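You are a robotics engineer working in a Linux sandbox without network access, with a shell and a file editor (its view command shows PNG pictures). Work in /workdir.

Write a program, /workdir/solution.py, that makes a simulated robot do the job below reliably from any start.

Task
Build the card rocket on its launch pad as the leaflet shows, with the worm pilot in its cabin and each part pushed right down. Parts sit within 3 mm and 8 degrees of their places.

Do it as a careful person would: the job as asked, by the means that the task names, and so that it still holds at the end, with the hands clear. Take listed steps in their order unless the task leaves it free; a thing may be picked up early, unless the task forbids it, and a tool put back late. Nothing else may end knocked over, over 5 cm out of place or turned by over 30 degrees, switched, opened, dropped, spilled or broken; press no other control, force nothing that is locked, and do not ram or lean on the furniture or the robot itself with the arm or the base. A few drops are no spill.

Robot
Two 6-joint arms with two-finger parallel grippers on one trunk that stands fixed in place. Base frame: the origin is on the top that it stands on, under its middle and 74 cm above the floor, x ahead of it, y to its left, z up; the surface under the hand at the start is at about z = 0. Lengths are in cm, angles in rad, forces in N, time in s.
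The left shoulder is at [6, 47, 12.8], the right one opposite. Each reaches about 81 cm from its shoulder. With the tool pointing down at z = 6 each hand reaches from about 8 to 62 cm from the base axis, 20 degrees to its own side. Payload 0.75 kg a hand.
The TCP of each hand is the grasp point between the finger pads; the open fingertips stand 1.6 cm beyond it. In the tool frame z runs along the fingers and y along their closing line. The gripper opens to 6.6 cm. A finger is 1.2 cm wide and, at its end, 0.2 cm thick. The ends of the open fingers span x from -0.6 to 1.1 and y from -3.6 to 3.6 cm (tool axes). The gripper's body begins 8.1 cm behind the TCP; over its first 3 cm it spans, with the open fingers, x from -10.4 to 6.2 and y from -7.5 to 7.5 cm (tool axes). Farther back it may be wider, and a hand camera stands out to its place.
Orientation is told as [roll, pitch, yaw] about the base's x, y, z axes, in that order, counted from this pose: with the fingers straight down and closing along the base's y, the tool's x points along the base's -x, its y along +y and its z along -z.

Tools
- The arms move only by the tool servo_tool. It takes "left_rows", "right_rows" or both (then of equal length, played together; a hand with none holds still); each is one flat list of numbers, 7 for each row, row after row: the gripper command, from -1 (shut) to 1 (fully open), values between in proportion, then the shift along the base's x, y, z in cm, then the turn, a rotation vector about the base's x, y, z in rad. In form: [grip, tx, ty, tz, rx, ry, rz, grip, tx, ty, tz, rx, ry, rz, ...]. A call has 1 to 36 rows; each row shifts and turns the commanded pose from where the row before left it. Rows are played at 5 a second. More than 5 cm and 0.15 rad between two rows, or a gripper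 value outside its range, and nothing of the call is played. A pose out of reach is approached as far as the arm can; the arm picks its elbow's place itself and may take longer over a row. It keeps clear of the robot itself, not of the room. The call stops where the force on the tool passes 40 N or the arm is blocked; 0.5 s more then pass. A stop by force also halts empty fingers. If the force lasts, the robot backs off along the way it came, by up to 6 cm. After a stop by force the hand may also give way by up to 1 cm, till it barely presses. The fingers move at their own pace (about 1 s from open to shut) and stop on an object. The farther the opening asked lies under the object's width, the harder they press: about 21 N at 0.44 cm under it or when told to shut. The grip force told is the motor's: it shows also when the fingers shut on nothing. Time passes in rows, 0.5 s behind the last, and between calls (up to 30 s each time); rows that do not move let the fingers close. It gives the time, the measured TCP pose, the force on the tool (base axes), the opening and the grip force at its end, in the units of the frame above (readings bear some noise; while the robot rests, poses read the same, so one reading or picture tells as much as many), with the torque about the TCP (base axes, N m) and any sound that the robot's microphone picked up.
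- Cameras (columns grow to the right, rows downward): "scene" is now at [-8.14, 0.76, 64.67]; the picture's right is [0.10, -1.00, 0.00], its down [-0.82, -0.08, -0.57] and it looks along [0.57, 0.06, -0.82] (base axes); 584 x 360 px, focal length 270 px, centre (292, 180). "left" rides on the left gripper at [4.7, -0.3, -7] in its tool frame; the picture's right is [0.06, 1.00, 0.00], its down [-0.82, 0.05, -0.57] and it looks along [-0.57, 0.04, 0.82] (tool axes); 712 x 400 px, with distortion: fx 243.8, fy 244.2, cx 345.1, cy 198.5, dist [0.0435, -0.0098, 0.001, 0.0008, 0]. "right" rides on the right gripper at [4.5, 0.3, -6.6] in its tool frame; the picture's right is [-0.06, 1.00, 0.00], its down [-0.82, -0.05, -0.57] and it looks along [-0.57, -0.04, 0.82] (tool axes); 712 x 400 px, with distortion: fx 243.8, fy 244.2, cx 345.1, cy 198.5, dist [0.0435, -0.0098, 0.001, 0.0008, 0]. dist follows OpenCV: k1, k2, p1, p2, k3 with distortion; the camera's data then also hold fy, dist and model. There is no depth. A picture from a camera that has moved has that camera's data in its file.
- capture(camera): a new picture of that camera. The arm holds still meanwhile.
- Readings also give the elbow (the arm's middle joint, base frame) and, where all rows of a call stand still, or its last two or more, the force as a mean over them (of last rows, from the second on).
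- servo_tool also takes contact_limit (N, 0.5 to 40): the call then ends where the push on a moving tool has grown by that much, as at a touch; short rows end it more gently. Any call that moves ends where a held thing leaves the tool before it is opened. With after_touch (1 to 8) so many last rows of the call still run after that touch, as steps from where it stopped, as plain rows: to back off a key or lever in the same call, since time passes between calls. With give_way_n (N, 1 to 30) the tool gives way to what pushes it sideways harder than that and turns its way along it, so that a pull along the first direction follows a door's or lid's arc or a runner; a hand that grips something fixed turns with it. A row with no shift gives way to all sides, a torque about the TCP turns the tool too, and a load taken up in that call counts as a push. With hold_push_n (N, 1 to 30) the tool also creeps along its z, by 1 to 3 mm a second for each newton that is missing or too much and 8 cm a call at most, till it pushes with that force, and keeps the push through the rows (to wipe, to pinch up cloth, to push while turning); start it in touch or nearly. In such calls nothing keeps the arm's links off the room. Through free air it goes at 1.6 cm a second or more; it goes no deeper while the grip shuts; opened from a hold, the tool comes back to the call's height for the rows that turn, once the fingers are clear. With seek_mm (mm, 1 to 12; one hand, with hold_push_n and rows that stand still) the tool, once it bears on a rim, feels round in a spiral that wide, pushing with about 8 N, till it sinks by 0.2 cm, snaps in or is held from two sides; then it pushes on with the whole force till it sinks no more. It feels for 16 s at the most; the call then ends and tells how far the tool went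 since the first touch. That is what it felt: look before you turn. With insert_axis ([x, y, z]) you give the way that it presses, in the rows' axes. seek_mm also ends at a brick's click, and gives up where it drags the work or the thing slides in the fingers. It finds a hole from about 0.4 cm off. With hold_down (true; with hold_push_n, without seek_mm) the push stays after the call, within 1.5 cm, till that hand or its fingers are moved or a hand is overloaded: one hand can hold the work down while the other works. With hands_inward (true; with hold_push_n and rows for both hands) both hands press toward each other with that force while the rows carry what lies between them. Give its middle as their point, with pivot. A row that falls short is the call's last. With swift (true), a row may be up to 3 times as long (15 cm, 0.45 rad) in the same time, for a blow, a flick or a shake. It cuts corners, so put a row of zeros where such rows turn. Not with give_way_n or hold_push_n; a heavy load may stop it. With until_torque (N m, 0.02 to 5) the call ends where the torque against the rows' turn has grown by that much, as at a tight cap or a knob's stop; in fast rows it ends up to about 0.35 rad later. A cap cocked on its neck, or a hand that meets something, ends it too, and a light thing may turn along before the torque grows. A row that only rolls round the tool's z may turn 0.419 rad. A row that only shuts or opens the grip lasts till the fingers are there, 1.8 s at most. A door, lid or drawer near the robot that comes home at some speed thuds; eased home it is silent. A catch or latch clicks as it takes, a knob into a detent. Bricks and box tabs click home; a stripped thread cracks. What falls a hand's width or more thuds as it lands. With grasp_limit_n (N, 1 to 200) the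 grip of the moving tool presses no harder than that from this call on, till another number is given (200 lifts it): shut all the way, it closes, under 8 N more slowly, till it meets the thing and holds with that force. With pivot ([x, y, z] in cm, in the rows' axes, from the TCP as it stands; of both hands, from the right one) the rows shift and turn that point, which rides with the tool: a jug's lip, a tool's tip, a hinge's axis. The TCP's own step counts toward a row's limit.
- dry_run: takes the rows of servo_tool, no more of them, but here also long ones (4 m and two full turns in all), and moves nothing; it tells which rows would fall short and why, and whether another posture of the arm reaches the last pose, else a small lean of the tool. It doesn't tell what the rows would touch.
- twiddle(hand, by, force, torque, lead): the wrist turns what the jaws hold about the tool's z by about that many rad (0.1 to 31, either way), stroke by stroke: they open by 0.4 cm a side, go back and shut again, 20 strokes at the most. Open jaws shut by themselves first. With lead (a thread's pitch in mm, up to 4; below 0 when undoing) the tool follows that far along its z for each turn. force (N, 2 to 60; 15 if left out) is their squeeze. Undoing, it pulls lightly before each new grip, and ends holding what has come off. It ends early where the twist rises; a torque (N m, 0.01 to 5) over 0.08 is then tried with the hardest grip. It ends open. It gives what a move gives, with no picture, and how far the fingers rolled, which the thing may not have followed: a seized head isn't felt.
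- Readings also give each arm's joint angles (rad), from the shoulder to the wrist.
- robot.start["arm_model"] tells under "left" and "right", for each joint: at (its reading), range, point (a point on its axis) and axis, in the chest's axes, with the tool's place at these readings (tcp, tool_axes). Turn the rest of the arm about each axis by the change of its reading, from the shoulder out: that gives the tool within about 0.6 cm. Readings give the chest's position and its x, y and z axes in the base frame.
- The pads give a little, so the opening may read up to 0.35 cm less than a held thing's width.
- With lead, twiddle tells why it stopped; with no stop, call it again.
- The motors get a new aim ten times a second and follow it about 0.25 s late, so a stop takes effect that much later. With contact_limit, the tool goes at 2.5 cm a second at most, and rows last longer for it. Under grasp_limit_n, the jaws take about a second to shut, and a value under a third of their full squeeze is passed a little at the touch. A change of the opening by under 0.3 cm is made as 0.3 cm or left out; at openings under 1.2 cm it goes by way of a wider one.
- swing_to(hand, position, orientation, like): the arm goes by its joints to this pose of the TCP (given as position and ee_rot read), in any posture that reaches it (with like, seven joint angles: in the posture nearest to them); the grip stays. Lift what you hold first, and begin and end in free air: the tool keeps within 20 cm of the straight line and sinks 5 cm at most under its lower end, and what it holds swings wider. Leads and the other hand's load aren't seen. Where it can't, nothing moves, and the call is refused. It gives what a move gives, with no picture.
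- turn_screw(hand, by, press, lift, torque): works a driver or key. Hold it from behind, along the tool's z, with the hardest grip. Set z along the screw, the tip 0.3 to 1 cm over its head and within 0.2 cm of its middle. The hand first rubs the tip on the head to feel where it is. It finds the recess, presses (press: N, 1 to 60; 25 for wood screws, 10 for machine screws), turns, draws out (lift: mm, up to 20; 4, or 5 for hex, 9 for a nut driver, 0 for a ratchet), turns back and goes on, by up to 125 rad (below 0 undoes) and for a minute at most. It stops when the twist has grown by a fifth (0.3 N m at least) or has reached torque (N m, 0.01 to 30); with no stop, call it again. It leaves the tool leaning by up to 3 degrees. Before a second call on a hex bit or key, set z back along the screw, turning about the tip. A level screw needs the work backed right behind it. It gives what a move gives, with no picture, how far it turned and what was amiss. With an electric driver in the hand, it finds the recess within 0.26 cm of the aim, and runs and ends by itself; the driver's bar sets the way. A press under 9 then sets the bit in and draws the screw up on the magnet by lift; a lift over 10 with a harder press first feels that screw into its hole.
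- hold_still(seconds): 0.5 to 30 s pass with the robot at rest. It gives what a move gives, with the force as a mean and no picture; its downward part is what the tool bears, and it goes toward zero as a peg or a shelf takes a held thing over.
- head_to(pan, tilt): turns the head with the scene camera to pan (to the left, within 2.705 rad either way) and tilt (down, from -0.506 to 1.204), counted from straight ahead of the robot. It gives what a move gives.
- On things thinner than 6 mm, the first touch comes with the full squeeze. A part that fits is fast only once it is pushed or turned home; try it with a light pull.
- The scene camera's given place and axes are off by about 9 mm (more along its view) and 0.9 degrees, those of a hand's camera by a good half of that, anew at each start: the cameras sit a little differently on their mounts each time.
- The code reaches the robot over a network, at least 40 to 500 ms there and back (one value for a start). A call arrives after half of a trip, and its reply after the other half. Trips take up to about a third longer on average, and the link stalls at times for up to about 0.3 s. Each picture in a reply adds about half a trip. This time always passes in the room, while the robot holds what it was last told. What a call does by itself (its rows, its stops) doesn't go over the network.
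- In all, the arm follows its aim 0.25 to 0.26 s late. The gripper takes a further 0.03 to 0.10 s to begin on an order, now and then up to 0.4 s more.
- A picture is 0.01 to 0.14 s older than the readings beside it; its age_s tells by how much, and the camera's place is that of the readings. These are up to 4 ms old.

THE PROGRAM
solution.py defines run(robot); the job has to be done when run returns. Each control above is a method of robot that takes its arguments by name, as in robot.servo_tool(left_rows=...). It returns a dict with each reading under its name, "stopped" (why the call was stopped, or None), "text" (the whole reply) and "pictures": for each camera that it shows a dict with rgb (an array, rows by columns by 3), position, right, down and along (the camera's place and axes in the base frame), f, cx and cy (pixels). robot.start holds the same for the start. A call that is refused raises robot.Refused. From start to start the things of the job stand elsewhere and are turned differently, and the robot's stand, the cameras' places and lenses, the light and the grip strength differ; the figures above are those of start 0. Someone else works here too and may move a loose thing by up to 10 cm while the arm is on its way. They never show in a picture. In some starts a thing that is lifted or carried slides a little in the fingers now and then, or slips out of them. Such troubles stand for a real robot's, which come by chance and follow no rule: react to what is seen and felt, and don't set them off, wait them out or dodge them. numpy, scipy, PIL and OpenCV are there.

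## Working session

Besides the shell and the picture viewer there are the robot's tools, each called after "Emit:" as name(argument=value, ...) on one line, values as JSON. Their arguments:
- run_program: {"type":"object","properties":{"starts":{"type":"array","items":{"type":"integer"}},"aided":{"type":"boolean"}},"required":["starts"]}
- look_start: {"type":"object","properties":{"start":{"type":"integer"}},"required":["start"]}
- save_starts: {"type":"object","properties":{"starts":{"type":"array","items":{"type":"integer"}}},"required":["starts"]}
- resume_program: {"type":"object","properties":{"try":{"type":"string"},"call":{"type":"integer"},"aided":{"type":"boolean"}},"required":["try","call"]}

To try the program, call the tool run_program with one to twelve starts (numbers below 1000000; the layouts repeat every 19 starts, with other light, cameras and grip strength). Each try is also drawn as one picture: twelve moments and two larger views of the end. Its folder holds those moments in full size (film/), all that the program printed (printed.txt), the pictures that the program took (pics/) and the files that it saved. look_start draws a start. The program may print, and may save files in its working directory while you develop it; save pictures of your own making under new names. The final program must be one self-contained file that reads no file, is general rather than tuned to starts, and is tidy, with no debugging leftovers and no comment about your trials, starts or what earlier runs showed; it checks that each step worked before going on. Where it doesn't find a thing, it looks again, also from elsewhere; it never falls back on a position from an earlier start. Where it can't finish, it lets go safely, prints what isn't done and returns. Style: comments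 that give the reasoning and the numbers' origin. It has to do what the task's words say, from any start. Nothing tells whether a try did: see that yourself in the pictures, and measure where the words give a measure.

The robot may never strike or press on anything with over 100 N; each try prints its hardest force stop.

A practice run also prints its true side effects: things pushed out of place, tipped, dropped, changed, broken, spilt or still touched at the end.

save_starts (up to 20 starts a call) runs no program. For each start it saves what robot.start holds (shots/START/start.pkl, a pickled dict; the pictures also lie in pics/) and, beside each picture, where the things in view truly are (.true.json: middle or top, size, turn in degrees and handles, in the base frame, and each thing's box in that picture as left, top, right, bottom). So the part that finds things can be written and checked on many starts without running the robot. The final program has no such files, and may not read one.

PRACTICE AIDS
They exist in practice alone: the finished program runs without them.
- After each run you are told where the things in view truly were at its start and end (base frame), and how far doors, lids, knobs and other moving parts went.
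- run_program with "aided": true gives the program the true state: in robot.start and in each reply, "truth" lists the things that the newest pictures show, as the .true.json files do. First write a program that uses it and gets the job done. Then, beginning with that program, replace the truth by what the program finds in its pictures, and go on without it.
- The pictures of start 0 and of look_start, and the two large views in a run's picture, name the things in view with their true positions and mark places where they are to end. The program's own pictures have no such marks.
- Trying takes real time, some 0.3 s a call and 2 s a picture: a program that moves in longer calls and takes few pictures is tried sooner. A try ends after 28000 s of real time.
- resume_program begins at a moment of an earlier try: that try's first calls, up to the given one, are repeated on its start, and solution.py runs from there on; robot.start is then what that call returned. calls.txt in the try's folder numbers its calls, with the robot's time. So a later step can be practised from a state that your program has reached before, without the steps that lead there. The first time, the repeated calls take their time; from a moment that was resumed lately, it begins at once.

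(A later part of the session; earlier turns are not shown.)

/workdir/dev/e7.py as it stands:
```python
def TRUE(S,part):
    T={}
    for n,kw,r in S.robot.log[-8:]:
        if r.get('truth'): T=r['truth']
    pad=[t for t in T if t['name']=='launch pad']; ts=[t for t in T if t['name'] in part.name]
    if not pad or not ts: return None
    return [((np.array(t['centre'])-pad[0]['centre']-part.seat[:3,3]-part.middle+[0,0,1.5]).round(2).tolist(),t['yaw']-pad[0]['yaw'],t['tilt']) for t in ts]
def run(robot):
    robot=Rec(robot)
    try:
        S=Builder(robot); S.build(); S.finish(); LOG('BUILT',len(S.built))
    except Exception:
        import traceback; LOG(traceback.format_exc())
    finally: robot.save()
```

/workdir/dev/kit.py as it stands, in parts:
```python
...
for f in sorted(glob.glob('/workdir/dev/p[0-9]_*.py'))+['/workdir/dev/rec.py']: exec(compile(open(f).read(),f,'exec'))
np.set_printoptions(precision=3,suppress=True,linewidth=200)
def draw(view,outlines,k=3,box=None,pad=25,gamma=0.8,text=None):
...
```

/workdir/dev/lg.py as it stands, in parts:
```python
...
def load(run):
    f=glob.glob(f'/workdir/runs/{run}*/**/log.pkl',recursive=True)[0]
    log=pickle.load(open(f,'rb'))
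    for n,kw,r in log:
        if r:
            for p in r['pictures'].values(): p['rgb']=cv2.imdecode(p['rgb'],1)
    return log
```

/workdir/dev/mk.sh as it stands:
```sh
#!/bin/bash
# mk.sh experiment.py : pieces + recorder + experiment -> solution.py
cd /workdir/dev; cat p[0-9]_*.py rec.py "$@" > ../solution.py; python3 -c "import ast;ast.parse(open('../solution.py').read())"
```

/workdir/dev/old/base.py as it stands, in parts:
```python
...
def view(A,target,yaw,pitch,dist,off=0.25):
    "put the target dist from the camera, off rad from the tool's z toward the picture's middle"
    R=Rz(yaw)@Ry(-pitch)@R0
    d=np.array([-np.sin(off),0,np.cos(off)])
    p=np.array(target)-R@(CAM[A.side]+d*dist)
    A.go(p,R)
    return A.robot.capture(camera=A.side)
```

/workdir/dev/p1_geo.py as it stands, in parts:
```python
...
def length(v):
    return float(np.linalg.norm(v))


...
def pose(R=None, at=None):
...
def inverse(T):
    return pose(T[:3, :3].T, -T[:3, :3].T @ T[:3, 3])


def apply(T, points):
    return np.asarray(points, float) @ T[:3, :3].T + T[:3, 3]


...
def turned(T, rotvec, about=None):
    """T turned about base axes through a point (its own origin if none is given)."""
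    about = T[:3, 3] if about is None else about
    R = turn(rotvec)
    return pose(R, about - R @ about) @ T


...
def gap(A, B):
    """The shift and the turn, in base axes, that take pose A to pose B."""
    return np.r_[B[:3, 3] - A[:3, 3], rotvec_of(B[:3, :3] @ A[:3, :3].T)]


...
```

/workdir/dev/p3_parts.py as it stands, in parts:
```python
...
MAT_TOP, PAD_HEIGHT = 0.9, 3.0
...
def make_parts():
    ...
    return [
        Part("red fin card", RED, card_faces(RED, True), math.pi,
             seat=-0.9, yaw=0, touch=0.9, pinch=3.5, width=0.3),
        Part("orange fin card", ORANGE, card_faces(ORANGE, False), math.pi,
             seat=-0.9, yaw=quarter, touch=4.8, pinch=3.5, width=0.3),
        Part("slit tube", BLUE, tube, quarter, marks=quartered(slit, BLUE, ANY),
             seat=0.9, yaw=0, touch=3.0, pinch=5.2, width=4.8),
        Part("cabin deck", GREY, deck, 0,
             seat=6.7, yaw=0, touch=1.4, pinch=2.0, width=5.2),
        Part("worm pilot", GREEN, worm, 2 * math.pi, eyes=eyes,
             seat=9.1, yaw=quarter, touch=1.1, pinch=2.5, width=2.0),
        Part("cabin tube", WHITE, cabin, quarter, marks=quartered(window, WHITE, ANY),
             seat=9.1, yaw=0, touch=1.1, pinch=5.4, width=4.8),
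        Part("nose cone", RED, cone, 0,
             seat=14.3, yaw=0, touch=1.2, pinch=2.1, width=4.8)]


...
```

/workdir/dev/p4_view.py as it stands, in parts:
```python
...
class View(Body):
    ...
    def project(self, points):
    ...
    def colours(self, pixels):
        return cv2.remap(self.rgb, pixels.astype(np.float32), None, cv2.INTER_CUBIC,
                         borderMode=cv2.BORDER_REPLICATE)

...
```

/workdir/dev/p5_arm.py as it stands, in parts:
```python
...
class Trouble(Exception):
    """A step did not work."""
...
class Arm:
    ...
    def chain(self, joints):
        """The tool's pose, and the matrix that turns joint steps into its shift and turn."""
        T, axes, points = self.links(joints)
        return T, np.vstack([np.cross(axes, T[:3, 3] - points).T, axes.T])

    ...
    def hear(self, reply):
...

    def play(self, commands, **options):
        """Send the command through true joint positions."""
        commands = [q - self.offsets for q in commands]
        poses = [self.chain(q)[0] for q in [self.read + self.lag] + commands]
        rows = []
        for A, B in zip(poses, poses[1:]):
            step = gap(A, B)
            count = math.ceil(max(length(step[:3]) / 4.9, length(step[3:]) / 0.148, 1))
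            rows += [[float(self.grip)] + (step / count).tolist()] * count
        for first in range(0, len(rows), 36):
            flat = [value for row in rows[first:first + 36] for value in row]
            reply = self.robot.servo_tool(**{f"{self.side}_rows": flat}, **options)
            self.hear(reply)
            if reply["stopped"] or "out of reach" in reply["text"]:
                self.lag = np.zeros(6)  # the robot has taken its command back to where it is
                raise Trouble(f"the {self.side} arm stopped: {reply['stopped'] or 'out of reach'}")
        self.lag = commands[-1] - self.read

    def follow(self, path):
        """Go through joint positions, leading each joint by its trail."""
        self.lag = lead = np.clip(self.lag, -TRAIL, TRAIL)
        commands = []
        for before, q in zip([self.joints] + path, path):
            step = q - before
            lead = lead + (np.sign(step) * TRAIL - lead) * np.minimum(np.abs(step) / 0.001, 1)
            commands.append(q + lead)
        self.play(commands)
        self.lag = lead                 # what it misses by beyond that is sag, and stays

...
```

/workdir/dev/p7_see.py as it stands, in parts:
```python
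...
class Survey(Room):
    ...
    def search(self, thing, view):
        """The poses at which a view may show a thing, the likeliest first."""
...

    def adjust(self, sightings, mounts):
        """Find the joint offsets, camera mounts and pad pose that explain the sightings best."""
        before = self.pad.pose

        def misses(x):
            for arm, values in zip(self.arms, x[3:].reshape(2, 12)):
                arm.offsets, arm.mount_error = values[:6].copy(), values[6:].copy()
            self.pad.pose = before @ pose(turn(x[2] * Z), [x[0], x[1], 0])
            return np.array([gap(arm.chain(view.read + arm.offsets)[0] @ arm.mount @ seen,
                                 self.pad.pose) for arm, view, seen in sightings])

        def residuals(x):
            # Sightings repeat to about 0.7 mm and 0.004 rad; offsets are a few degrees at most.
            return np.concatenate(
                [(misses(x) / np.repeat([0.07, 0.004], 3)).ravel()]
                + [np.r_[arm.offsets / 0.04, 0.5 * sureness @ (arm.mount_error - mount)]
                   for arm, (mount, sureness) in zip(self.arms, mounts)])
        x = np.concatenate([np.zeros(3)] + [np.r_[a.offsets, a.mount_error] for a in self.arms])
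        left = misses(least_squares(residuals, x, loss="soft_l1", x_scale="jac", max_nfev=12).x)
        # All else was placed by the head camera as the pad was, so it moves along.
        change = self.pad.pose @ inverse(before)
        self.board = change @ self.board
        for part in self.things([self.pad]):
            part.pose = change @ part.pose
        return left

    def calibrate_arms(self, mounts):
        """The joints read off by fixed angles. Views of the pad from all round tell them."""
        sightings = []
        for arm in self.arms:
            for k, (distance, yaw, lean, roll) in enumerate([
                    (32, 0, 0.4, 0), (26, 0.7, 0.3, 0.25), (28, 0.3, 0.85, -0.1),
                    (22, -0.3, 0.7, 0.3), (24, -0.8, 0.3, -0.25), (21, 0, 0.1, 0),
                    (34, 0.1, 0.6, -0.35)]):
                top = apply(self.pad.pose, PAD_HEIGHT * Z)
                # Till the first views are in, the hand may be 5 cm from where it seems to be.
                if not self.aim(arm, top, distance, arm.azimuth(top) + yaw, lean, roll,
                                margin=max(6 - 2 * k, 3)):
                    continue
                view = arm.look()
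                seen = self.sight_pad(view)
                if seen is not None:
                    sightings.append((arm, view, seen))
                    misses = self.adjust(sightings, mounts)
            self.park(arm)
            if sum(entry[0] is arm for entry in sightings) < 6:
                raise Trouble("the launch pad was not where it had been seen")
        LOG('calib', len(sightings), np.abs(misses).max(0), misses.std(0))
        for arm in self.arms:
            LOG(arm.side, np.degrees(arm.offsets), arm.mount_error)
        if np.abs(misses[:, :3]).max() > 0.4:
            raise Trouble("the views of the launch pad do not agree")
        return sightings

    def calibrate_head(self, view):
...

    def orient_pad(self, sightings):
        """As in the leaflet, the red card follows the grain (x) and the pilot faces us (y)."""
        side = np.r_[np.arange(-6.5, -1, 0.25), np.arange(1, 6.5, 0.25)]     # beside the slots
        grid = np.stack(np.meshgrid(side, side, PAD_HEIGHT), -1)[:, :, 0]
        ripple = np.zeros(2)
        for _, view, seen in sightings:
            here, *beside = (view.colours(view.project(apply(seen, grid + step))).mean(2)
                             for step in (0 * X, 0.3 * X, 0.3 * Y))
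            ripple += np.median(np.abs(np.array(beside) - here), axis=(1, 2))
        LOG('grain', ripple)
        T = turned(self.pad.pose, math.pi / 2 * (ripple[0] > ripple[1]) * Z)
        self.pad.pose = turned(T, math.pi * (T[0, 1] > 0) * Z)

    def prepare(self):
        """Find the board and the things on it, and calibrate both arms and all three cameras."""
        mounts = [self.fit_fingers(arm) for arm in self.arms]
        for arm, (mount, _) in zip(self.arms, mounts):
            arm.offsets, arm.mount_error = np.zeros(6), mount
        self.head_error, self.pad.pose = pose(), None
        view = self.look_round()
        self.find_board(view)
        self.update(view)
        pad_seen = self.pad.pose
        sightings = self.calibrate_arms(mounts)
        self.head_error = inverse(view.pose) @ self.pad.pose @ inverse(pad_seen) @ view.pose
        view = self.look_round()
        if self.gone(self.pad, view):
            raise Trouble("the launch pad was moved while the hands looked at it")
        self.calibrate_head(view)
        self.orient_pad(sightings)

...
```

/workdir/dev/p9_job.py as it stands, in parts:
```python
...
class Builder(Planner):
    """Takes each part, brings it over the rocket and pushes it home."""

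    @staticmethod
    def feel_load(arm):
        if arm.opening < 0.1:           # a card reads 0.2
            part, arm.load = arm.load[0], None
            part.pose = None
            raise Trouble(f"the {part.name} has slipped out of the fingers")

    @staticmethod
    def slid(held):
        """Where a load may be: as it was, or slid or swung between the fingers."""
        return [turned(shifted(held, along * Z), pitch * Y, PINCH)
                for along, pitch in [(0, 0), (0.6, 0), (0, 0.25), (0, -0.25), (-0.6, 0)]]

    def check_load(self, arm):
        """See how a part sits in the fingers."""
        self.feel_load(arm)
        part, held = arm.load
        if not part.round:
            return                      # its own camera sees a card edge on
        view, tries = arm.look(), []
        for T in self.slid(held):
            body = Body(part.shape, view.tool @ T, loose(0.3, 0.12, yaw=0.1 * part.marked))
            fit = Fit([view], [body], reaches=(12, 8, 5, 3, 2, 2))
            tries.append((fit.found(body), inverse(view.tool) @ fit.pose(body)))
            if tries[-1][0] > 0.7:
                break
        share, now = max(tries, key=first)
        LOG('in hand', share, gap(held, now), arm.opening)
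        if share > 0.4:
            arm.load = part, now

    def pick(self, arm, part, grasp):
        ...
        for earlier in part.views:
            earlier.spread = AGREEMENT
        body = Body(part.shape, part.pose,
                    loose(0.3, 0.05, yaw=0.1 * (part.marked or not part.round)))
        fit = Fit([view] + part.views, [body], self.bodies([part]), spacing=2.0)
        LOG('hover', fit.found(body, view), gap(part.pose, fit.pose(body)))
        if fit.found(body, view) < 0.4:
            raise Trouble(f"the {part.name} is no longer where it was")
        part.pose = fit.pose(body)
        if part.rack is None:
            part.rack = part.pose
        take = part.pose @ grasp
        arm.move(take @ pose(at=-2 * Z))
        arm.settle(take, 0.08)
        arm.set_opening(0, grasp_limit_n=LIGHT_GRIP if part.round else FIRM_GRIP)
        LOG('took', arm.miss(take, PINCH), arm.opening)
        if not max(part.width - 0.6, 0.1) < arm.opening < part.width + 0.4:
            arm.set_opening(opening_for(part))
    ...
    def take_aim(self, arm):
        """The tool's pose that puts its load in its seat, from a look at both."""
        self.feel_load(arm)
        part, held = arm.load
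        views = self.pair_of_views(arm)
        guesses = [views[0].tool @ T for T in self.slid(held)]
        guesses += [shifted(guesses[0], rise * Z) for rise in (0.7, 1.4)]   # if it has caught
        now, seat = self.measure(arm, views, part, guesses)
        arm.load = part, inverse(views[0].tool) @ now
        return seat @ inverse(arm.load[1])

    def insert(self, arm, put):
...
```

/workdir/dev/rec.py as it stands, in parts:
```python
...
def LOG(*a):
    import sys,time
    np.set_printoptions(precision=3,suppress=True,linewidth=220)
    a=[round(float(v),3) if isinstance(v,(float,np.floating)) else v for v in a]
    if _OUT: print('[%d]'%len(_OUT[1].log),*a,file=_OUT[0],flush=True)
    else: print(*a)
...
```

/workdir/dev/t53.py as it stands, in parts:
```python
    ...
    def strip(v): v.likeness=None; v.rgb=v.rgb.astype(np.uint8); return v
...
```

View /workdir/v/a.png

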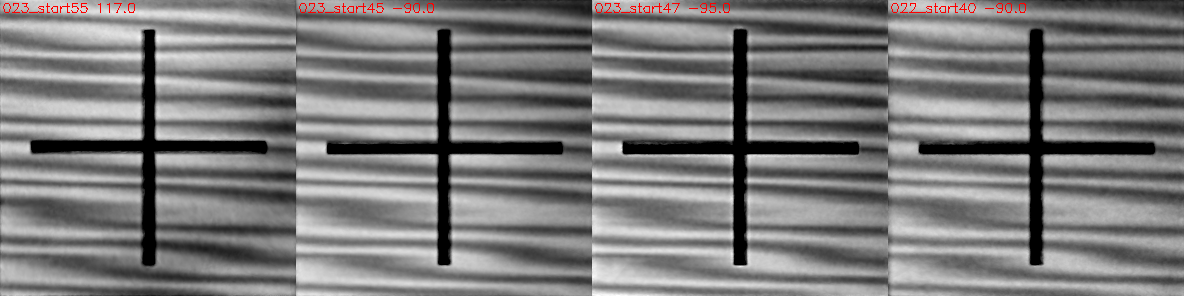

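```bash
cd /workdir/dev; python3 - <<'EOF'
s=open('p9_job.py').read()
s=s.replace("""        arm.load = part, inverse(views[0].tool) @ now
        return seat""","""        arm.load = part, inverse(views[0].tool) @ now
        LOG('slide', part.name, apply(arm.load[1], part.pinch * Z) - apply(held, part.pinch * Z), gap(held, arm.load[1])[3:])
        return seat""")
s=s.replace("LOG('in hand', share, gap(held, now), arm.opening)","LOG('in hand', part.name, share, apply(now, part.pinch * Z) - apply(held, part.pinch * Z), gap(held, now)[3:], arm.opening)")
open('p9_job.py','w').write(s)
EOF
cat > sumry.py <<'EOF'
"compact summary of runs: setbacks, slides, worst true errors"
import sys,re,numpy as np
for d in sys.argv[1:]:
    out=[];pushed=False;worst=0;n={};last=None
    for l in open(d+'/out.txt'):
        l=l.strip()
        if ' push ' in l: pushed=True
        m=re.search(r'(slide|in hand) ([a-z ]+) (?:\S+ )?\[(.*?)\] \[(.*?)\]',l)
        if m:
            a,b=(np.array(m.group(k).split(),float) for k in (3,4))
            if m.group(1)=='slide': n[m.group(2)]=n.get(m.group(2),0)+1
            if not pushed and (np.abs(a).max()>0.4 or np.abs(b[:2]).max()>0.1): out.append(l[:110])
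            pushed=False
        if 'TROUBLE' in l or 'Error' in l or 'DROP' in l: out.append(l[:150])
        m=re.search(r'placed ([a-z ]+) \[(.*?)\] (\S+) (\S+) (.*)',l)
        if m:
            a=np.array(m.group(2).split(),float)
            if np.linalg.norm(a)>0.17 or float(m.group(3))>2.5 or abs(float(m.group(4)))>3.5: out.append(l[:130])
        if 'BUILT' in l: last=l
    print(d.split('/')[-1],last,'looks',list(n.values())); print(''.join('     '+o+'\n' for o in out),end='')
EOF
./mk.sh e7.py
```

```text
(no output)
```

Emit:
run_program(starts=[1000,1001,1002,1003,1004,1005,1006,1007,1008,1009,1010,1011], aided=true)

```text
start 1000: the program ran to its end; ended at 755 s after 463 calls; force stops 0; side effects: none; picture: runs/024_start1000/film.png
truly, at the start (base frame, cm): launch pad middle [33.4, -1.3, 2.4], turned -81.0 degrees; fin card middle [18.8, 4.5, 3.6], turned -81.0 degrees; fin card middle [21.2, -11.3, 3.6], turned -81.0 degrees; slit tube middle [26.2, 20.0, 4.5], turned -144.0 degrees; cabin deck middle [42.4, -24.6, 2.3], turned 99.0 degrees; worm pilot middle [33.7, -16.1, 3.4], turned -175.0 degrees; cabin tube middle [27.4, 12.3, 4.1], turned -167.0 degrees; nose cone middle [34.0, -21.5, 4.2], turned 15.0 degrees; rocket project board middle [40.8, -0.2, 1.2], turned -81.0 degrees; rocket leaflet middle [56.4, 2.2, 14.2], turned -81.0 degrees
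truly, at the end (base frame, cm): launch pad middle [33.4, -1.3, 2.4], turned -81.0 degrees; fin card middle [33.4, -1.3, 5.4], turned -81.0 degrees; slit tube middle [33.4, -1.2, 8.4], turned -171.0 degrees; cabin deck middle [33.4, -1.3, 12.3], turned 109.0 degrees; worm pilot middle [33.4, -1.2, 15.5], turned -81.0 degrees; cabin tube middle [33.4, -1.2, 16.2], turned -173.0 degrees; nose cone middle [33.4, -1.3, 21.5], turned 46.0 degrees; blue tape gun middle [31.4, 67.7, 2.9], turned 5.0 degrees; rocket project board middle [40.8, -0.2, 1.2], turned -81.0 degrees
Setback: the cabin deck is no longer where it was.
The rocket is built.

start 1001: the program ran to its end; ended at 765 s after 448 calls; force stops 0; side effects: none; picture: runs/024_start1001/film.png
truly, at the start (base frame, cm): launch pad middle [31.0, -7.3, 2.4], turned -93.0 degrees; fin card middle [17.9, 1.4, 3.6], turned -93.0 degrees; fin card middle [17.1, -14.6, 3.6], turned -93.0 degrees; slit tube middle [22.5, 12.2, 4.5], turned 99.0 degrees; cabin deck middle [39.6, -26.3, 2.7], turned -3.0 degrees; worm pilot middle [25.3, -32.6, 1.1], turned 164.0 degrees; cabin tube middle [39.3, 17.7, 3.6], turned -18.0 degrees; nose cone middle [29.6, -24.2, 4.2], turned -93.0 degrees; rocket project board middle [38.5, -7.7, 1.2], turned -93.0 degrees; rocket leaflet middle [54.3, -8.5, 14.2], turned -93.0 degrees
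truly, at the end (base frame, cm): launch pad middle [31.0, -7.3, 2.4], turned -93.0 degrees; fin card middle [31.0, -7.3, 5.4], turned -93.0 degrees; fin card middle [31.0, -7.3, 5.4], turned 177.0 degrees; slit tube middle [31.0, -7.3, 8.4], turned 87.0 degrees; cabin deck middle [31.0, -7.3, 12.3], turned 25.0 degrees; worm pilot middle [31.1, -7.3, 15.5], turned -92.0 degrees; cabin tube middle [31.0, -7.3, 16.2], turned -94.0 degrees; nose cone middle [31.0, -7.4, 21.5], turned -93.0 degrees; rocket project board middle [38.5, -7.7, 1.2], turned -93.0 degrees; blue tape gun middle [26.4, 62.7, 2.9], turned 5.0 degrees; rocket leaflet middle [54.3, -8.5, 14.2], turned -93.0 degrees
The rocket is built.

start 1002: the simulator could not run this start; take another

start 1003: the program ran to its end; ended at 832 s after 492 calls; force stops 0; side effects: none; picture: runs/024_start1003/film.png
truly, at the start (base frame, cm): launch pad middle [33.0, -8.6, 2.4], turned -93.0 degrees; fin card middle [19.9, 0.0, 3.6], turned -93.0 degrees; fin card middle [19.2, -16.0, 3.6], turned -93.0 degrees; slit tube middle [19.0, 18.5, 3.6], turned -49.0 degrees; cabin deck middle [13.8, -20.2, 2.7], turned -165.0 degrees; worm pilot middle [29.3, -29.1, 3.4], turned -116.0 degrees; cabin tube middle [40.8, 19.8, 3.2], turned 136.0 degrees; nose cone middle [21.3, -30.4, 4.2], turned 74.0 degrees; rocket project board middle [40.5, -9.0, 1.2], turned -93.0 degrees; rocket leaflet middle [56.3, -9.7, 14.2], turned -93.0 degrees
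truly, at the end (base frame, cm): launch pad middle [33.0, -8.6, 2.4], turned -93.0 degrees; fin card middle [33.1, -8.7, 5.4], turned -93.0 degrees; fin card middle [33.1, -8.7, 5.4], turned 177.0 degrees; slit tube middle [33.1, -8.7, 8.4], turned -3.0 degrees; cabin deck middle [33.0, -8.7, 12.3], turned -135.0 degrees; worm pilot middle [33.0, -8.7, 15.5], turned -93.0 degrees; cabin tube middle [33.0, -8.7, 16.2], turned 86.0 degrees; nose cone middle [33.0, -8.7, 21.5], turned 37.0 degrees; rocket project board middle [40.5, -9.0, 1.2], turned -93.0 degrees; blue tape gun middle [26.3, 62.7, 2.9], turned 5.0 degrees; rocket leaflet middle [56.3, -9.7, 14.2], turned -93.0 degrees
Setback: the right arm stopped: stopped in row 1 (right hand): the held thing left the tool; the commanded pose is now the measured one.
The rocket is built.

start 1004: the program did not end by itself; ended at 71 s after 33 calls; force stops 0; side effects: none; picture: runs/024_start1004/film.png
truly, at the start (base frame, cm): launch pad middle [27.7, -6.2, 2.4], turned 138.0 degrees; fin card middle [13.8, 2.5, 3.6], turned -88.0 degrees; fin card middle [14.4, -13.5, 3.6], turned -88.0 degrees; slit tube middle [30.9, 12.1, 4.5], turned 167.0 degrees; cabin deck middle [36.0, -26.3, 2.7], turned -125.0 degrees; worm pilot middle [18.4, -24.5, 3.4], turned 172.0 degrees; cabin tube middle [27.4, 24.2, 3.2], turned -50.0 degrees; nose cone middle [27.4, -24.5, 4.2], turned 4.0 degrees; rocket leaflet middle [50.9, -4.2, 14.2], turned -88.0 degrees; rocket project board middle [35.1, -4.8, 1.2], turned -88.0 degrees
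truly, at the end (base frame, cm): launch pad middle [27.7, -6.2, 2.4], turned 138.0 degrees; fin card middle [13.8, 2.5, 3.6], turned -88.0 degrees; fin card middle [14.4, -13.5, 3.6], turned -88.0 degrees; slit tube middle [30.9, 12.1, 4.5], turned 167.0 degrees; cabin deck middle [36.0, -26.3, 2.7], turned -125.0 degrees; worm pilot middle [18.4, -24.5, 3.4], turned 172.0 degrees; cabin tube middle [27.4, 24.2, 3.2], turned -50.0 degrees; nose cone middle [27.4, -24.5, 4.2], turned 4.0 degrees; rocket project board middle [35.1, -4.8, 1.2], turned -88.0 degrees; rocket leaflet middle [50.9, -4.2, 14.2], turned -88.0 degrees; blue tape gun middle [21.3, 67.7, 2.9], turned 5.0 degrees

start 1005: the simulator could not run this start; take another

start 1006: the simulator could not run this start; take another

start 1007: the program ran to its end; ended at 714 s after 436 calls; force stops 0; side effects: none; picture: runs/024_start1007/film.png
truly, at the start (base frame, cm): launch pad middle [33.6, -0.2, 2.4], turned -89.0 degrees; fin card middle [20.0, 7.6, 3.6], turned -89.0 degrees; fin card middle [20.3, -8.4, 3.6], turned -89.0 degrees; slit tube middle [28.9, 25.3, 4.0], turned 72.0 degrees; cabin deck middle [43.2, -14.8, 2.7], turned -12.0 degrees; worm pilot middle [23.5, -16.3, 3.4], turned -116.0 degrees; cabin tube middle [37.4, 16.4, 4.1], turned 19.0 degrees; nose cone middle [32.4, -21.4, 4.2], turned -157.0 degrees; rocket project board middle [41.1, -0.1, 1.2], turned -89.0 degrees; rocket leaflet middle [57.0, 0.2, 14.2], turned -89.0 degrees
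truly, at the end (base frame, cm): launch pad middle [33.7, -0.2, 2.4], turned -89.0 degrees; fin card middle [33.7, -0.2, 5.4], turned -89.0 degrees; fin card middle [33.7, -0.2, 5.4], turned -179.0 degrees; slit tube middle [33.7, -0.2, 8.4], turned 91.0 degrees; cabin deck middle [33.7, -0.2, 12.3], turned 19.0 degrees; worm pilot middle [33.7, -0.3, 15.5], turned -89.0 degrees; cabin tube middle [33.7, -0.2, 16.2], turned 1.0 degrees; nose cone middle [33.6, -0.3, 21.5], turned -157.0 degrees; blue tape gun middle [31.3, 67.7, 2.9], turned 5.0 degrees; rocket project board middle [41.1, -0.1, 1.2], turned -89.0 degrees
The rocket is built.

start 1008: the simulator could not run this start; take another

start 1009: the simulator could not run this start; take another

start 1010: the program ran to its end; ended at 806 s after 439 calls; force stops 0; side effects: none; picture: runs/024_start1010/film.png
truly, at the start (base frame, cm): launch pad middle [29.8, -9.0, 2.4], turned -93.0 degrees; fin card middle [16.7, -0.4, 3.6], turned -93.0 degrees; fin card middle [16.0, -16.4, 3.6], turned -93.0 degrees; slit tube middle [33.9, 20.6, 2.4], turned 176.0 degrees; cabin deck middle [32.8, -29.4, 2.7], turned -179.0 degrees; worm pilot middle [18.9, -28.2, 3.4], turned -41.0 degrees; cabin tube middle [34.9, 5.9, 4.1], turned -115.0 degrees; nose cone middle [25.4, -31.3, 4.2], turned 33.0 degrees; rocket project board middle [37.3, -9.3, 1.2], turned -93.0 degrees; rocket leaflet middle [53.2, -10.0, 14.2], turned -93.0 degrees
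truly, at the end (base frame, cm): launch pad middle [29.8, -9.1, 2.4], turned -93.0 degrees; fin card middle [29.9, -9.1, 5.4], turned -93.0 degrees; fin card middle [29.9, -9.1, 5.4], turned 177.0 degrees; slit tube middle [29.9, -9.1, 8.4], turned -3.0 degrees; cabin deck middle [29.9, -9.1, 12.3], turned -151.0 degrees; worm pilot middle [29.9, -9.2, 15.5], turned -94.0 degrees; cabin tube middle [29.9, -9.1, 16.2], turned -92.0 degrees; nose cone middle [29.9, -9.2, 21.5], turned 64.0 degrees; rocket project board middle [37.3, -9.3, 1.2], turned -93.0 degrees; rocket leaflet middle [53.2, -10.0, 14.2], turned -93.0 degrees; blue tape gun middle [26.3, 62.7, 2.9], turned 5.0 degrees
The rocket is built.

start 1011: the simulator could not run this start; take another
```

```bash
cd /workdir; python3 dev/sumry.py runs/024_*
```

```text
024_start1000 [464] BUILT 7 looks [3, 3, 3, 4, 4, 4, 3]
     [181] in hand slit tube 0.878 [ 0.097 -0.01   0.42 ] [0.005 0.019 0.014] 4.54
     [228] TROUBLE the cabin deck is no longer where it was
     [251] in hand cabin deck 0.785 [ 0.137 -0.002  0.706] [-0.005  0.025  0.001] 5.04
024_start1001 [449] BUILT 7 looks [3, 3, 3, 3, 3, 3, 3]
     [277] in hand worm pilot 0.598 [ 0.002 -0.019 -0.091] [0.021 0.103 0.034] 2.04
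024_start1002 None looks []
024_start1003 [493] BUILT 7 looks [3, 3, 3, 3, 3, 4, 6]
     [310] placed worm pilot [ 0.08  -0.005 -0.062] 2.677 0.699 [([0.0, -0.1, 0.0], 0.0, 0)]
     [441] TROUBLE the right arm stopped: stopped in row 1 (right hand): the held thing left the tool; the commanded pose is now the measured one
024_start1004 None looks []
024_start1005 None looks []
024_start1006 None looks []
024_start1007 [437] BUILT 7 looks [3, 3, 3, 3, 3, 3, 3]
024_start1008 None looks []
024_start1009 None looks []
024_start1010 [440] BUILT 7 looks [3, 3, 3, 3, 3, 3, 3]
024_start1011 None looks []
```

```bash
cd /workdir; free -m; nproc; df -h /workdir | tail -1; du -sh runs; for s in 1002 1004 1005 1006 1008 1009 1011; do echo == $s; ls runs/024_start$s | tr '\n' ' '; echo; tail -n 2 runs/024_start$s/out.txt | cut -c1-150; tail -n 3 runs/024_start$s/printed.txt 2>/dev/null | cut -c1-200; done; grep -A14 -B12 TROUBLE runs/024_start1003/out.txt | grep -v measure | cut -c1-170
```

```text
               total        used        free      shared  buff/cache   available
Mem:            3984         287        3780          13          81        3696
Swap:              0           0           0
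2
/dev/vda        252G  6.0G   76G   8% /
4.2G	runs
== 1002
out.txt pics printed.txt solution.py 
[29] sight 0.976 335 [ 0.015 -0.209  0.084 -0.006 -0.003 -0.002]
[31] sight 0.91 412 [ 0.059 -0.003 -0.065  0.    -0.001  0.001]
== 1004
calls.txt film film.png out.txt pics printed.txt solution.py 
[31] sight 0.995 381 [ 0.008  0.044 -0.013 -0.003 -0.002 -0.002]
[33] sight 0.981 207 [ 0.017 -0.033 -0.049 -0.006 -0.004  0.001]
== 1005
out.txt pics printed.txt solution.py 
[27] sight 0.988 344 [ 0.162 -0.034 -0.045 -0.005 -0.003 -0.003]
[29] sight 0.991 317 [ 0.029  0.034 -0.144 -0.004 -0.013 -0.001]
== 1006
out.txt pics printed.txt solution.py 
[29] sight 1.0 332 [ 0.114  0.033 -0.015 -0.009 -0.006 -0.005]
[31] sight 0.904 408 [ 0.014  0.017  0.043 -0.005 -0.002 -0.003]
== 1008
out.txt pics printed.txt solution.py 
[29] sight 0.994 357 [ 0.032  0.034 -0.077 -0.    -0.007  0.002]
[31] sight 0.975 356 [-0.033 -0.006  0.002 -0.004 -0.002  0.   ]
== 1009
out.txt pics printed.txt solution.py 
[23] sight 0.933 327 [ 0.016  0.213  0.144 -0.009  0.005 -0.004]
[25] sight 0.916 215 [ 0.048 -0.167 -0.046 -0.003 -0.003 -0.002]
== 1011
out.txt pics printed.txt solution.py 
[27] sight 0.975 354 [ 0.109 -0.092 -0.05  -0.006 -0.    -0.002]
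[29] sight 0.985 329 [ 0.072  0.08   0.018 -0.003 -0.001 -0.003]
[429] settled [ 0.046 -0.029  0.061] [0.002 0.002 0.003]
[430] push 0 [ 0.064 -0.069 -3.357] [0.004 0.001 0.001] [ 8.  10.1  5.5]
[431] push 0 [ 0.037  0.001 -3.029] [0.004 0.001 0.002] [ 6.4 11.   5.3]
[432] push 0 [ 0.026 -0.03  -2.847] [0.003 0.002 0.002] [ 6.9 10.8  4.6]
[433] push 0 [-0.023  0.035 -2.439] [0.004 0.001 0.004] [ 6.7 10.2  4.8]
[434] push 0 [-0.02   0.027 -2.117] [0.003 0.002 0.002] [6.7 9.7 6. ]
[435] push 0 [-0.012  0.074 -1.849] [0.004 0.001 0.003] [ 6.9 10.8  5.3]
[436] push 0 [-0.034  0.013 -1.569] [0.003 0.002 0.002] [6.1 9.5 4.5]
[437] push 0 [-0.042  0.004 -1.29 ] [0.001 0.003 0.003] [ 6.4 10.   5.7]
[438] push 1 [ 0.016  0.099 -1.272] [-0.002  0.005  0.003] [6.2 9.3 5.4]
[439] push 2 [ 0.02   0.04  -1.231] [-0.008  0.009  0.002] [6.1 9.  7.6]
[440] push 0 [ 0.119  0.161 -1.046] [-0.013  0.012  0.001] [3.3 6.3 4.8]
[448]   there launch pad 0.943 [-0.057  0.023  0.   ]
[448]   there nose cone 0.919 [-0.032 -0.195 -0.073]
[451] inspect nose cone 0.914 [33.731 -8.347 21.38 ] 0.157
[453] inspect nose cone 0.939 [33.552 -8.259 21.502] 0.235
[453] plan nose cone right 0.192 take [ 0.017  0.096 -0.995] put [ 0.067  0.074 -0.995] [-0.665 -0.741 -0.1  ] at [33.521 -8.225 18.2  ] 1.0 5076 51
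[456] hover 0.993 [ 0.001  0.021 -0.024 -0.003  0.001  0.   ]
[461] settled [0.021 0.    0.031] [-0.003  0.002 -0.   ]
[462] took [0.021 0.072 0.109] 4.62
[464] in hand nose cone 0.878 [-0.006 -0.003  0.179] [-0.001  0.032  0.   ] 4.6
[466] in hand nose cone 0.902 [ 0.007 -0.004  0.002] [ 0.001  0.004 -0.   ] 4.6
[470] slide nose cone [ 0.01  -0.001 -0.095] [ 0.002 -0.04  -0.   ]
[470] off [-0.031 -0.116 -3.533] [ 0.009  0.016 -0.002]
[474] settled [-0.013  0.025 -0.04 ] [ 0.002 -0.003  0.003]
```

```bash
cd /workdir
python3 - <<'EOF'
import glob,re,numpy as np
for f in sorted(glob.glob('runs/02[1-4]_*/out.txt')):
    seqs=[];cur=None
    for l in open(f):
        m=re.search(r'push (\d) \[(.*?)\] \[(.*?)\] \[(.*?)\]',l)
        if m:
            if cur is None: cur=[];seqs.append(cur)
            cur.append((int(m.group(1)),-float(m.group(2).split()[2]),float(m.group(4).split()[2])))
        else: cur=None
    if seqs: print(f[5:-8],' '.join('%.0f,%.0f'%(s[0][2],s[1][2]) for s in seqs if len(s)>1))
EOF
```

```text
021_start23 2,8 3,3 3,4 2,3 3,3 2,3 2,3 4,4
021_start27 1,1 2,2 2,7 1,1 3,3 0,7 3,5 2,4 4,3 4,4 3,0 4,9 4,4 2,3 3,4 3,3 2,2 6,5 1,3 4,4 4,7 -0,3 4,4 3,4 4,4 5,4 4,5 5,3 4,4 4,4 4,4 4,4 5,5 4,3 4,4 4,5 4,4
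021_start29 3,4 2,2 3,4 3,4 5,3 1,5 5,9 1,2
021_start37 3,3 -1,2 2,2 4,3 2,2 4,5 9,11
022_start40 1,6 1,1 2,2 2,2 4,4 3,2 2,4 6,6
022_start42 2,1 -1,-0 3,3 3,4 3,3 4,4 -3,-3 -8,3
022_start46 -3,-2 2,2 2,2 4,3 2,5 3,3 4,3 3,4 4,4
022_start56 2,3 2,2 3,1 2,2 3,4 -4,-4 0,1
023_start45 2,3 -2,-0 3,3 2,-2 2,3 -2,-4 3,4
023_start47 2,3 2,2 3,2 3,2 3,7 -3,-3 -0,4 5,5
023_start49 2,1 2,3 3,2 4,3 4,3 -3,-5 6,5
023_start50 1,2 0,2 2,2 2,2 3,2 4,4 5,4
023_start51 -2,-1 2,1 3,2 3,2 3,3 3,3 2,4 4,4
023_start52 4,3 0,3 -0,2 1,4 4,4 4,3 3,4
023_start53 4,4 1,2 3,3 2,2 3,2 5,3 4,9 5,4
023_start55 2,3 2,2 2,2 2,3 5,5 5,4 6,6 5,8
024_start1000 2,2 1,2 3,3 4,4 3,4 4,4 5,5
024_start1001 3,3 1,2 3,3 2,2 4,9 -3,2 2,3 4,4
024_start1003 1,-1 1,1 3,3 2,2 3,3 4,-1 4,4 6,5 3,4
024_start1007 3,2 2,2 3,2 3,3 3,4 3,3 3,6 4,4
024_start1010 3,7 1,2 0,-0 2,2 3,3 -3,-4 3,4
```

```bash
cd /workdir; python3 - <<'EOF'
import glob,re,numpy as np
for f in ['runs/024_start1003/out.txt','runs/023_start53/out.txt','runs/024_start1010/out.txt']:
    seqs=[];cur=None;print(f)
    for l in open(f):
        m=re.search(r'push (\d) \[(.*?)\] \[(.*?)\] \[(.*?)\]',l)
        if m:
            if cur is None: cur=[]
            cur.append(('w' if m.group(1)=='9' else '')+'%.1f:%.0f'%(-float(m.group(2).split()[2]),float(m.group(4).split()[2])))
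        else:
            if cur: print('   ',' '.join(cur))
            cur=None
            if 'placed' in l: print('  ',l[:70].strip())
EOF
```

```text
runs/024_start1003/out.txt
    1.7:1 1.7:-1 1.7:-1 1.6:1 1.3:2 1.2:3 0.9:2 0.7:6 0.5:8 0.2:7 0.0:8 -0.0:8
   [83] placed red fin card [ 0.031  0.044 -0.06 ] 0.867 0.118 [([0.0, 0.
    5.5:1 5.2:1 5.2:1 5.1:1 5.0:2 5.0:-0 4.9:-1 4.9:3 4.6:3 4.3:1 4.0:3 3.7:4 3.4:3 3.1:4 2.7:3 2.5:3 2.2:5 1.9:5 1.5:3 1.3:4 0.9:3 0.7:4 0.4:4 0.1:3 -0.0:10
   [148] placed orange fin card [0.007 0.112 0.07 ] 1.237 -1.499 [([0.0,
    3.4:3 3.1:3 2.8:2 2.7:2 2.7:3 2.7:5 w2.9:-3 2.9:3 2.7:-0 2.7:1 2.7:-4 2.7:-4 2.7:2 2.7:6 w1.7:1 1.0:4 0.5:3 0.4:4 0.2:3 -0.0:6 -0.0:9
   [206] placed slit tube [-0.022  0.006 -0.005] 0.492 -0.801 [([0.0, -0.
    2.1:2 1.9:2 1.7:2 1.4:2 1.1:1 0.8:2 0.7:3 0.5:3 0.2:3 0.1:3 -0.0:6 -0.1:-0 -0.1:4 -0.1:9
   [257] placed cabin deck [-0.029  0.036 -0.058] 0.556 0.0 [([0.0, -0.1,
    2.0:3 1.5:3 1.1:3 1.0:3 0.8:2 0.7:1 0.6:3 0.4:3 0.2:3 -0.1:8 -0.2:9
   [310] placed worm pilot [ 0.08  -0.005 -0.062] 2.677 0.699 [([0.0, -0.
    1.5:4 1.6:-1 1.7:2 1.7:2 1.6:-1 1.7:4 1.5:3 1.4:3 1.3:-3 0.9:-5 0.9:-2 0.8:3 0.4:8 0.0:8 -0.0:12
   [378] placed cabin tube [-0.031  0.023  0.02 ] 0.276 -0.674 [([0.1, -0
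    1.7:4 1.3:4 1.1:4 0.8:4 0.4:3 0.2:4 -0.1:4 -0.2:6
   [423] placed nose cone [-0.008  0.033 -0.025] 1.118 0.0 [([0.1, -0.2,
    3.4:6 3.0:5 2.8:5 2.4:5 2.1:6 1.8:5 1.6:4 1.3:6 1.3:5 1.2:8 1.0:5
    1.8:3 1.4:4 1.0:5 0.8:3 0.3:4 0.2:4 -0.1:5 -0.1:6
   [491] placed nose cone [ 0.009  0.014 -0.047] 0.902 0.0 [([0.0, -0.1,
runs/023_start53/out.txt
    1.4:4 1.1:4 0.9:3 0.5:4 0.2:2 0.0:5 0.0:11
   [84] placed red fin card [ 0.065 -0.022 -0.013] 0.023 -0.023 [([0.0, 0
    5.3:1 5.0:2 5.0:1 4.9:2 4.7:2 4.7:1 4.7:-0 4.3:-1 4.0:-1 3.7:0 3.6:4 2.9:3 2.9:4 2.8:3 2.5:4 2.2:3 1.8:3 1.5:4 1.3:3 1.0:3 0.8:4 0.5:3 0.2:2 0.0:8 0.0:16
   [149] placed orange fin card [ 0.006  0.02  -0.004] 0.119 0.051 [([0.0
    3.5:3 3.1:3 2.9:3 2.7:3 2.7:4 2.5:3 2.2:4 2.2:3 2.0:2 1.7:3 2.0:-5 2.0:2 2.0:-1 1.9:0 1.9:3 1.7:4 1.6:3 1.3:1 1.0:3 0.6:3 0.2:4 -0.1:9
   [212] placed slit tube [0.017 0.008 0.004] 0.142 0.016 [([0.0, 0.0, 0.
    1.8:2 1.7:2 1.3:2 1.3:2 0.9:2 0.8:2 0.6:2 0.5:2 0.5:-3 0.2:-2 0.2:2 -0.0:4 -0.2:13
   [265] placed cabin deck [ 0.046  0.028 -0.039] 0.257 0.0 [([0.0, 0.0,
    1.5:3 1.1:2 0.8:2 0.4:2 0.2:2 0.1:1 -0.0:5 -0.0:6
   [312] placed worm pilot [ 0.041 -0.074 -0.057] 2.124 1.064 [([0.0, 0.0
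    1.9:5 1.2:3 1.0:3 0.9:4 0.9:5 w0.9:2 0.8:6 w1.2:2 1.3:-6 1.3:-5 1.1:-6 1.1:4 0.8:10 0.5:7 0.1:9
   [416] placed cabin tube [-0.061  0.13   0.077] 2.535 -1.643 [([0.0, 0.
    2.8:4 2.8:9 2.8:10 2.8:10 2.7:12 2.7:13
   [438] placed cabin tube [0.008 0.025 0.001] 0.157 -1.938 [([0.0, 0.0,
    1.5:5 1.3:4 0.7:4 0.4:5 0.2:3 -0.0:4 -0.1:7
   [493] placed nose cone [-0.001  0.015 -0.017] 0.259 -0.0 [([-0.1, -0.1
runs/024_start1010/out.txt
    1.0:3 0.7:7 0.6:8 0.2:2 0.1:8 0.1:8
   [85] placed red fin card [-0.067 -0.006 -0.021] 0.614 -0.144 [([0.1, -
    5.3:1 5.2:2 5.0:2 4.8:2 4.5:2 4.4:2 4.3:2 4.1:1 4.1:3 3.9:3 3.8:4 3.2:0 3.1:3 2.8:4 2.4:3 2.2:3 1.9:3 1.6:4 1.3:4 0.9:4 0.7:6 0.2:0 0.0:3 -0.1:9
   [146] placed orange fin card [-0.053  0.008 -0.002] 0.378 -0.209 [([0.
    3.9:0 3.3:-0 3.3:0 3.3:0 3.3:1 3.0:-0 3.1:0 3.1:-1 3.1:2 3.2:2 3.0:3 2.7:2 2.3:1 1.9:2 1.6:2 1.4:3 1.2:2 0.8:2 0.7:4 0.5:6 0.1:4 0.0:5 -0.0:8
   [217] placed slit tube [ 0.009  0.022 -0.025] 0.101 0.224 [([0.0, 0.0,
    2.0:2 1.6:2 1.4:2 1.3:4 1.3:-1 1.2:1 0.9:-1 0.9:4 0.7:3 0.3:4 -0.0:4 -0.1:14
   [271] placed cabin deck [ 0.028 -0.006 -0.042] 0.146 -0.0 [([0.0, 0.0,
    1.7:3 1.5:3 1.3:3 0.9:3 0.5:3 0.3:3 0.2:-1 0.2:2 0.2:3 0.0:4 -0.0:5
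   [329] placed worm pilot [-0.003  0.    -0.026] 0.909 -0.429 [([0.1, -0
    2.0:-3 1.9:-4 1.8:2 1.8:3 1.5:3 1.0:4 0.9:4 0.7:5 0.3:7 0.2:7 -0.1:8 -0.0:16
   [393] placed cabin tube [0.    0.029 0.009] 0.377 -0.036 [([0.1, 0.0,
    1.8:3 1.5:4 0.9:4 0.7:4 0.4:4 0.2:4 -0.1:6 -0.1:7
   [438] placed nose cone [-0.066 -0.041 -0.062] 0.876 -0.0 [([0.1, -0.1,
```

```bash
cd /workdir; python3 - <<'EOF'
import glob,re,numpy as np
for f in sorted(glob.glob('runs/02[1-4]_*/out.txt')):
    out=[]
    for l in open(f):
        m=re.search(r'\] plan ([a-z ]+) (left|right)',l)
        if m: name=m.group(1).split(); name={'slit':'T','cabin':'C' if name[1]=='tube' else 'D','worm':'W','nose':'N','red':'r','orange':'o'}[name[0]]
        if '] took' in l and name not in 'ro': out.append('|'+name)
        m=re.search(r'in hand .*?\[(.*?)\]',l)
        if m: out.append('%.1f'%float(m.group(1).split()[2]))
    if out: print(f[5:-8],' '.join(out).replace('-0.0','0').replace('0.0','0').replace('0.','.')[:200])
EOF
```

```text
021_start23 |T .4 0 |T 0 0 |D |D .1 0 |W .2 0 |C .3 .4
021_start27 |T .1 0 |D .1 0 |W 0 0 |W .1 0 |W .1 0 |W 0 0 |W .3 0 |W .5 -.2 .5 |W .2 0 |C .1 .6 |N .1 0 |N .1 0 |N .1 0 |N .1 0 |N .1 0 |N .1 0 |N 0 0
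021_start29 |T .2 0 |D 0 0 |W .2 .1 |C .2 .7 |N .1 .3
021_start37 |T .1 0 |D 0 0 |W 0 0 |C .2 .2
022_start40 |T .1 0 |D 0 .4 |W .1 .1 |W 0 0 |C .1 .1 |N .1 0
022_start42 |T .1 -.1 |T .1 .4 |D 0 0 |W .3 -.1 |C .2 0 |N .2 .9
022_start46 |T .1 0 |D 0 0 |W -.1 0 |W .2 .2 |W 0 0 |C .1 .2 |N .1 0
022_start56 |T .1 0 |D 0 0 |W .1 0 |C .1 .2 |N .1 0
023_start45 |T .1 0 |D .1 0 |W .1 0 |C .3 .5 |N .2 0
023_start47 |T .2 -.1 |D |D 0 0 |W -.1 0 |W .2 -.1 |C .1 0 |N .1 0
023_start49 |T .1 0 |D 0 0 |W 0 -.1 |C .2 .2 |N .1 0
023_start50 |T .1 0 |D 0 .3 |W .2 0 |C .1 .2 |N .1 0
023_start51 |T 0 0 |D 0 0 |W -.2 .1 |W 0 -.1 |C .3 0 |N .1 0
023_start52 |T .1 0 |D 0 0 |W 0 0 |C .1 0 |N 0 0
023_start53 |T .1 .5 |D 0 .6 |W .2 -.1 |C -.4 -.3 |N .1 0
023_start55 |T 0 0 |D .1 0 |W 0 -.2 |C .1 0 |N .2 0
024_start1000 |T .1 .4 |D 0 .7 |W .1 .1 |C .1 .2 |N .1 0
024_start1001 |T .1 0 |D 0 0 |W -.1 0 |W .2 0 |C .4 0 |N .1 0
024_start1003 |T .1 0 |D 0 0 |W .2 -.1 |C .3 0 |N .2 0 |N .2 0
024_start1007 |T .1 0 |D 0 0 |W .2 -.1 |C .3 0 |N .1 0
024_start1010 |T .3 0 |D 0 0 |W .1 0 |C .4 0 |N .2 0
```

```bash
cd /workdir/dev; python3 - <<'EOF'
import re
s=open('p7_see.py').read()
s=s.replace("""arm.chain(view.read + arm.offsets)[0] @ arm.mount @ seen,
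                                 self.pad.pose) for arm, view, seen in sightings])""","""arm.chain(read + arm.offsets)[0] @ arm.mount @ seen,
                                 self.pad.pose) for arm, read, seen in sightings])""")
s=s.replace("""        sightings = []
        for arm in self.arms:""","""        sightings, ripple = [], np.zeros(2)
        for arm in self.arms:""")
s=s.replace("""                    sightings.append((arm, view, seen))
""","""                    sightings.append((arm, view.read, seen))
                    ripple += self.ripple(view, seen)
""")
s=s.replace("""            raise Trouble("the views of the launch pad do not agree")
        return sightings
""","""            raise Trouble("the views of the launch pad do not agree")
        return ripple
""")
s=s.replace('''Views of the pad from all round tell them."""''','''Views of the pad from all round tell them.

        Returns how much the pad's top ripples along its x and y in these views.
        """''')
a=s.index("    def orient_pad"); b=s.index("    def prepare")
s=s[:a]+'''    def orient_pad(self, ripple):
        """As in the leaflet, the red card follows the grain (x) and the pilot faces us (y)."""
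        LOG('grain', ripple)
        T = turned(self.pad.pose, math.pi / 2 * (ripple[0] > ripple[1]) * Z)
        self.pad.pose = turned(T, math.pi * (T[0, 1] > 0) * Z)

'''+s[b:]
s=s.replace("    def adjust(self",'''    @staticmethod
    def ripple(view, seen):
        """How much the brightness of the pad's top changes along its x and y; least along the grain."""
        side = np.r_[np.arange(-6.5, -1, 0.25), np.arange(1, 6.5, 0.25)]     # beside the slots
        grid = np.stack(np.meshgrid(side, side, PAD_HEIGHT), -1)[:, :, 0]
        here, *beside = (view.colours(view.project(apply(seen, grid + step))).mean(2)
                         for step in (0 * X, 0.3 * X, 0.3 * Y))
        return np.median(np.abs(np.array(beside) - here), axis=(1, 2))

    def adjust(self''')
s=s.replace("sightings = self.calibrate_arms(mounts)","ripple = self.calibrate_arms(mounts)").replace("self.orient_pad(sightings)","self.orient_pad(ripple)")
open('p7_see.py','w').write(s)
s=open('p9_job.py').read()
s=s.replace("""        part.pose = fit.pose(body)
        if part.rack""","""        part.pose, part.views = fit.pose(body), []
        if part.rack""")
open('p9_job.py','w').write(s)
s=open('p5_arm.py').read()
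old=s[s.index("    def play("):s.index("    def follow(")]
new='''    def play(self, commands, **options):
        """Send the command through true joint positions."""
        poses = [self.chain(q - self.offsets)[0] for q in [self.joints + self.lag] + commands]
        rows = []
        for A, B in zip(poses, poses[1:]):
            step = gap(A, B)
            count = math.ceil(max(length(step[:3]) / 4.9, length(step[3:]) / 0.148, 1))
            rows += [[float(self.grip)] + (step / count).tolist()] * count
        for begin in range(0, len(rows), 36):
            flat = [value for row in rows[begin:begin + 36] for value in row]
            reply = self.robot.servo_tool(**{f"{self.side}_rows": flat}, **options)
            self.hear(reply)
            reason = reply["stopped"] or "out of reach" * ("out of reach" in reply["text"])
            if reason:
                self.lag = np.zeros(6)  # the robot has taken its command back to where it is
                # A part that the fingers only press on counts as held, and is meant to stay.
                if self.load or "left the tool" not in reason:
                    raise Trouble(f"the {self.side} arm stopped ({reason})")
                return self.play(commands[-1:], **options)
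        self.lag = commands[-1] - self.joints

'''
s=s.replace(old,new)
open('p5_arm.py','w').write(s)
s=open('p3_parts.py').read()
s=s.replace("seat=6.7, yaw=0, touch=1.4, pinch=2.0","seat=6.7, yaw=0, touch=1.4, pinch=1.85").replace("touch=1.2, pinch=2.1","touch=1.2, pinch=1.9")
open('p3_parts.py','w').write(s)
s=open('kit.py').read()
s=s.replace("np.set_printoptions","TRUE=lambda *a:None\nnp.set_printoptions",1)
open('kit.py','w').write(s)
EOF
python3 t62.py 024_start1007 150; ./mk.sh e7.py; python3 - <<'EOF'
import pickle,glob,numpy as np
for f in glob.glob('/tmp/pad_*.pkl'):
    im=pickle.load(open(f,'rb')); d=np.abs(im[6:]-im[:-6]); c=np.r_[18:128,168:278]
    print(f,[round(float(np.median(d[r][:,c]))*100,2) for r in (slice(15,125),slice(165,275))])
EOF
```

```text
import 93
log 143
init 171
prepare 273 12.093231718
advance 273 15.647355644000001
/tmp/pad_022_start40.pkl [6.88, 6.28]
/tmp/pad_023_start47.pkl [7.4, 6.78]
/tmp/pad_023_start55.pkl [7.37, 6.48]
/tmp/pad_023_start45.pkl [6.94, 6.48]
```

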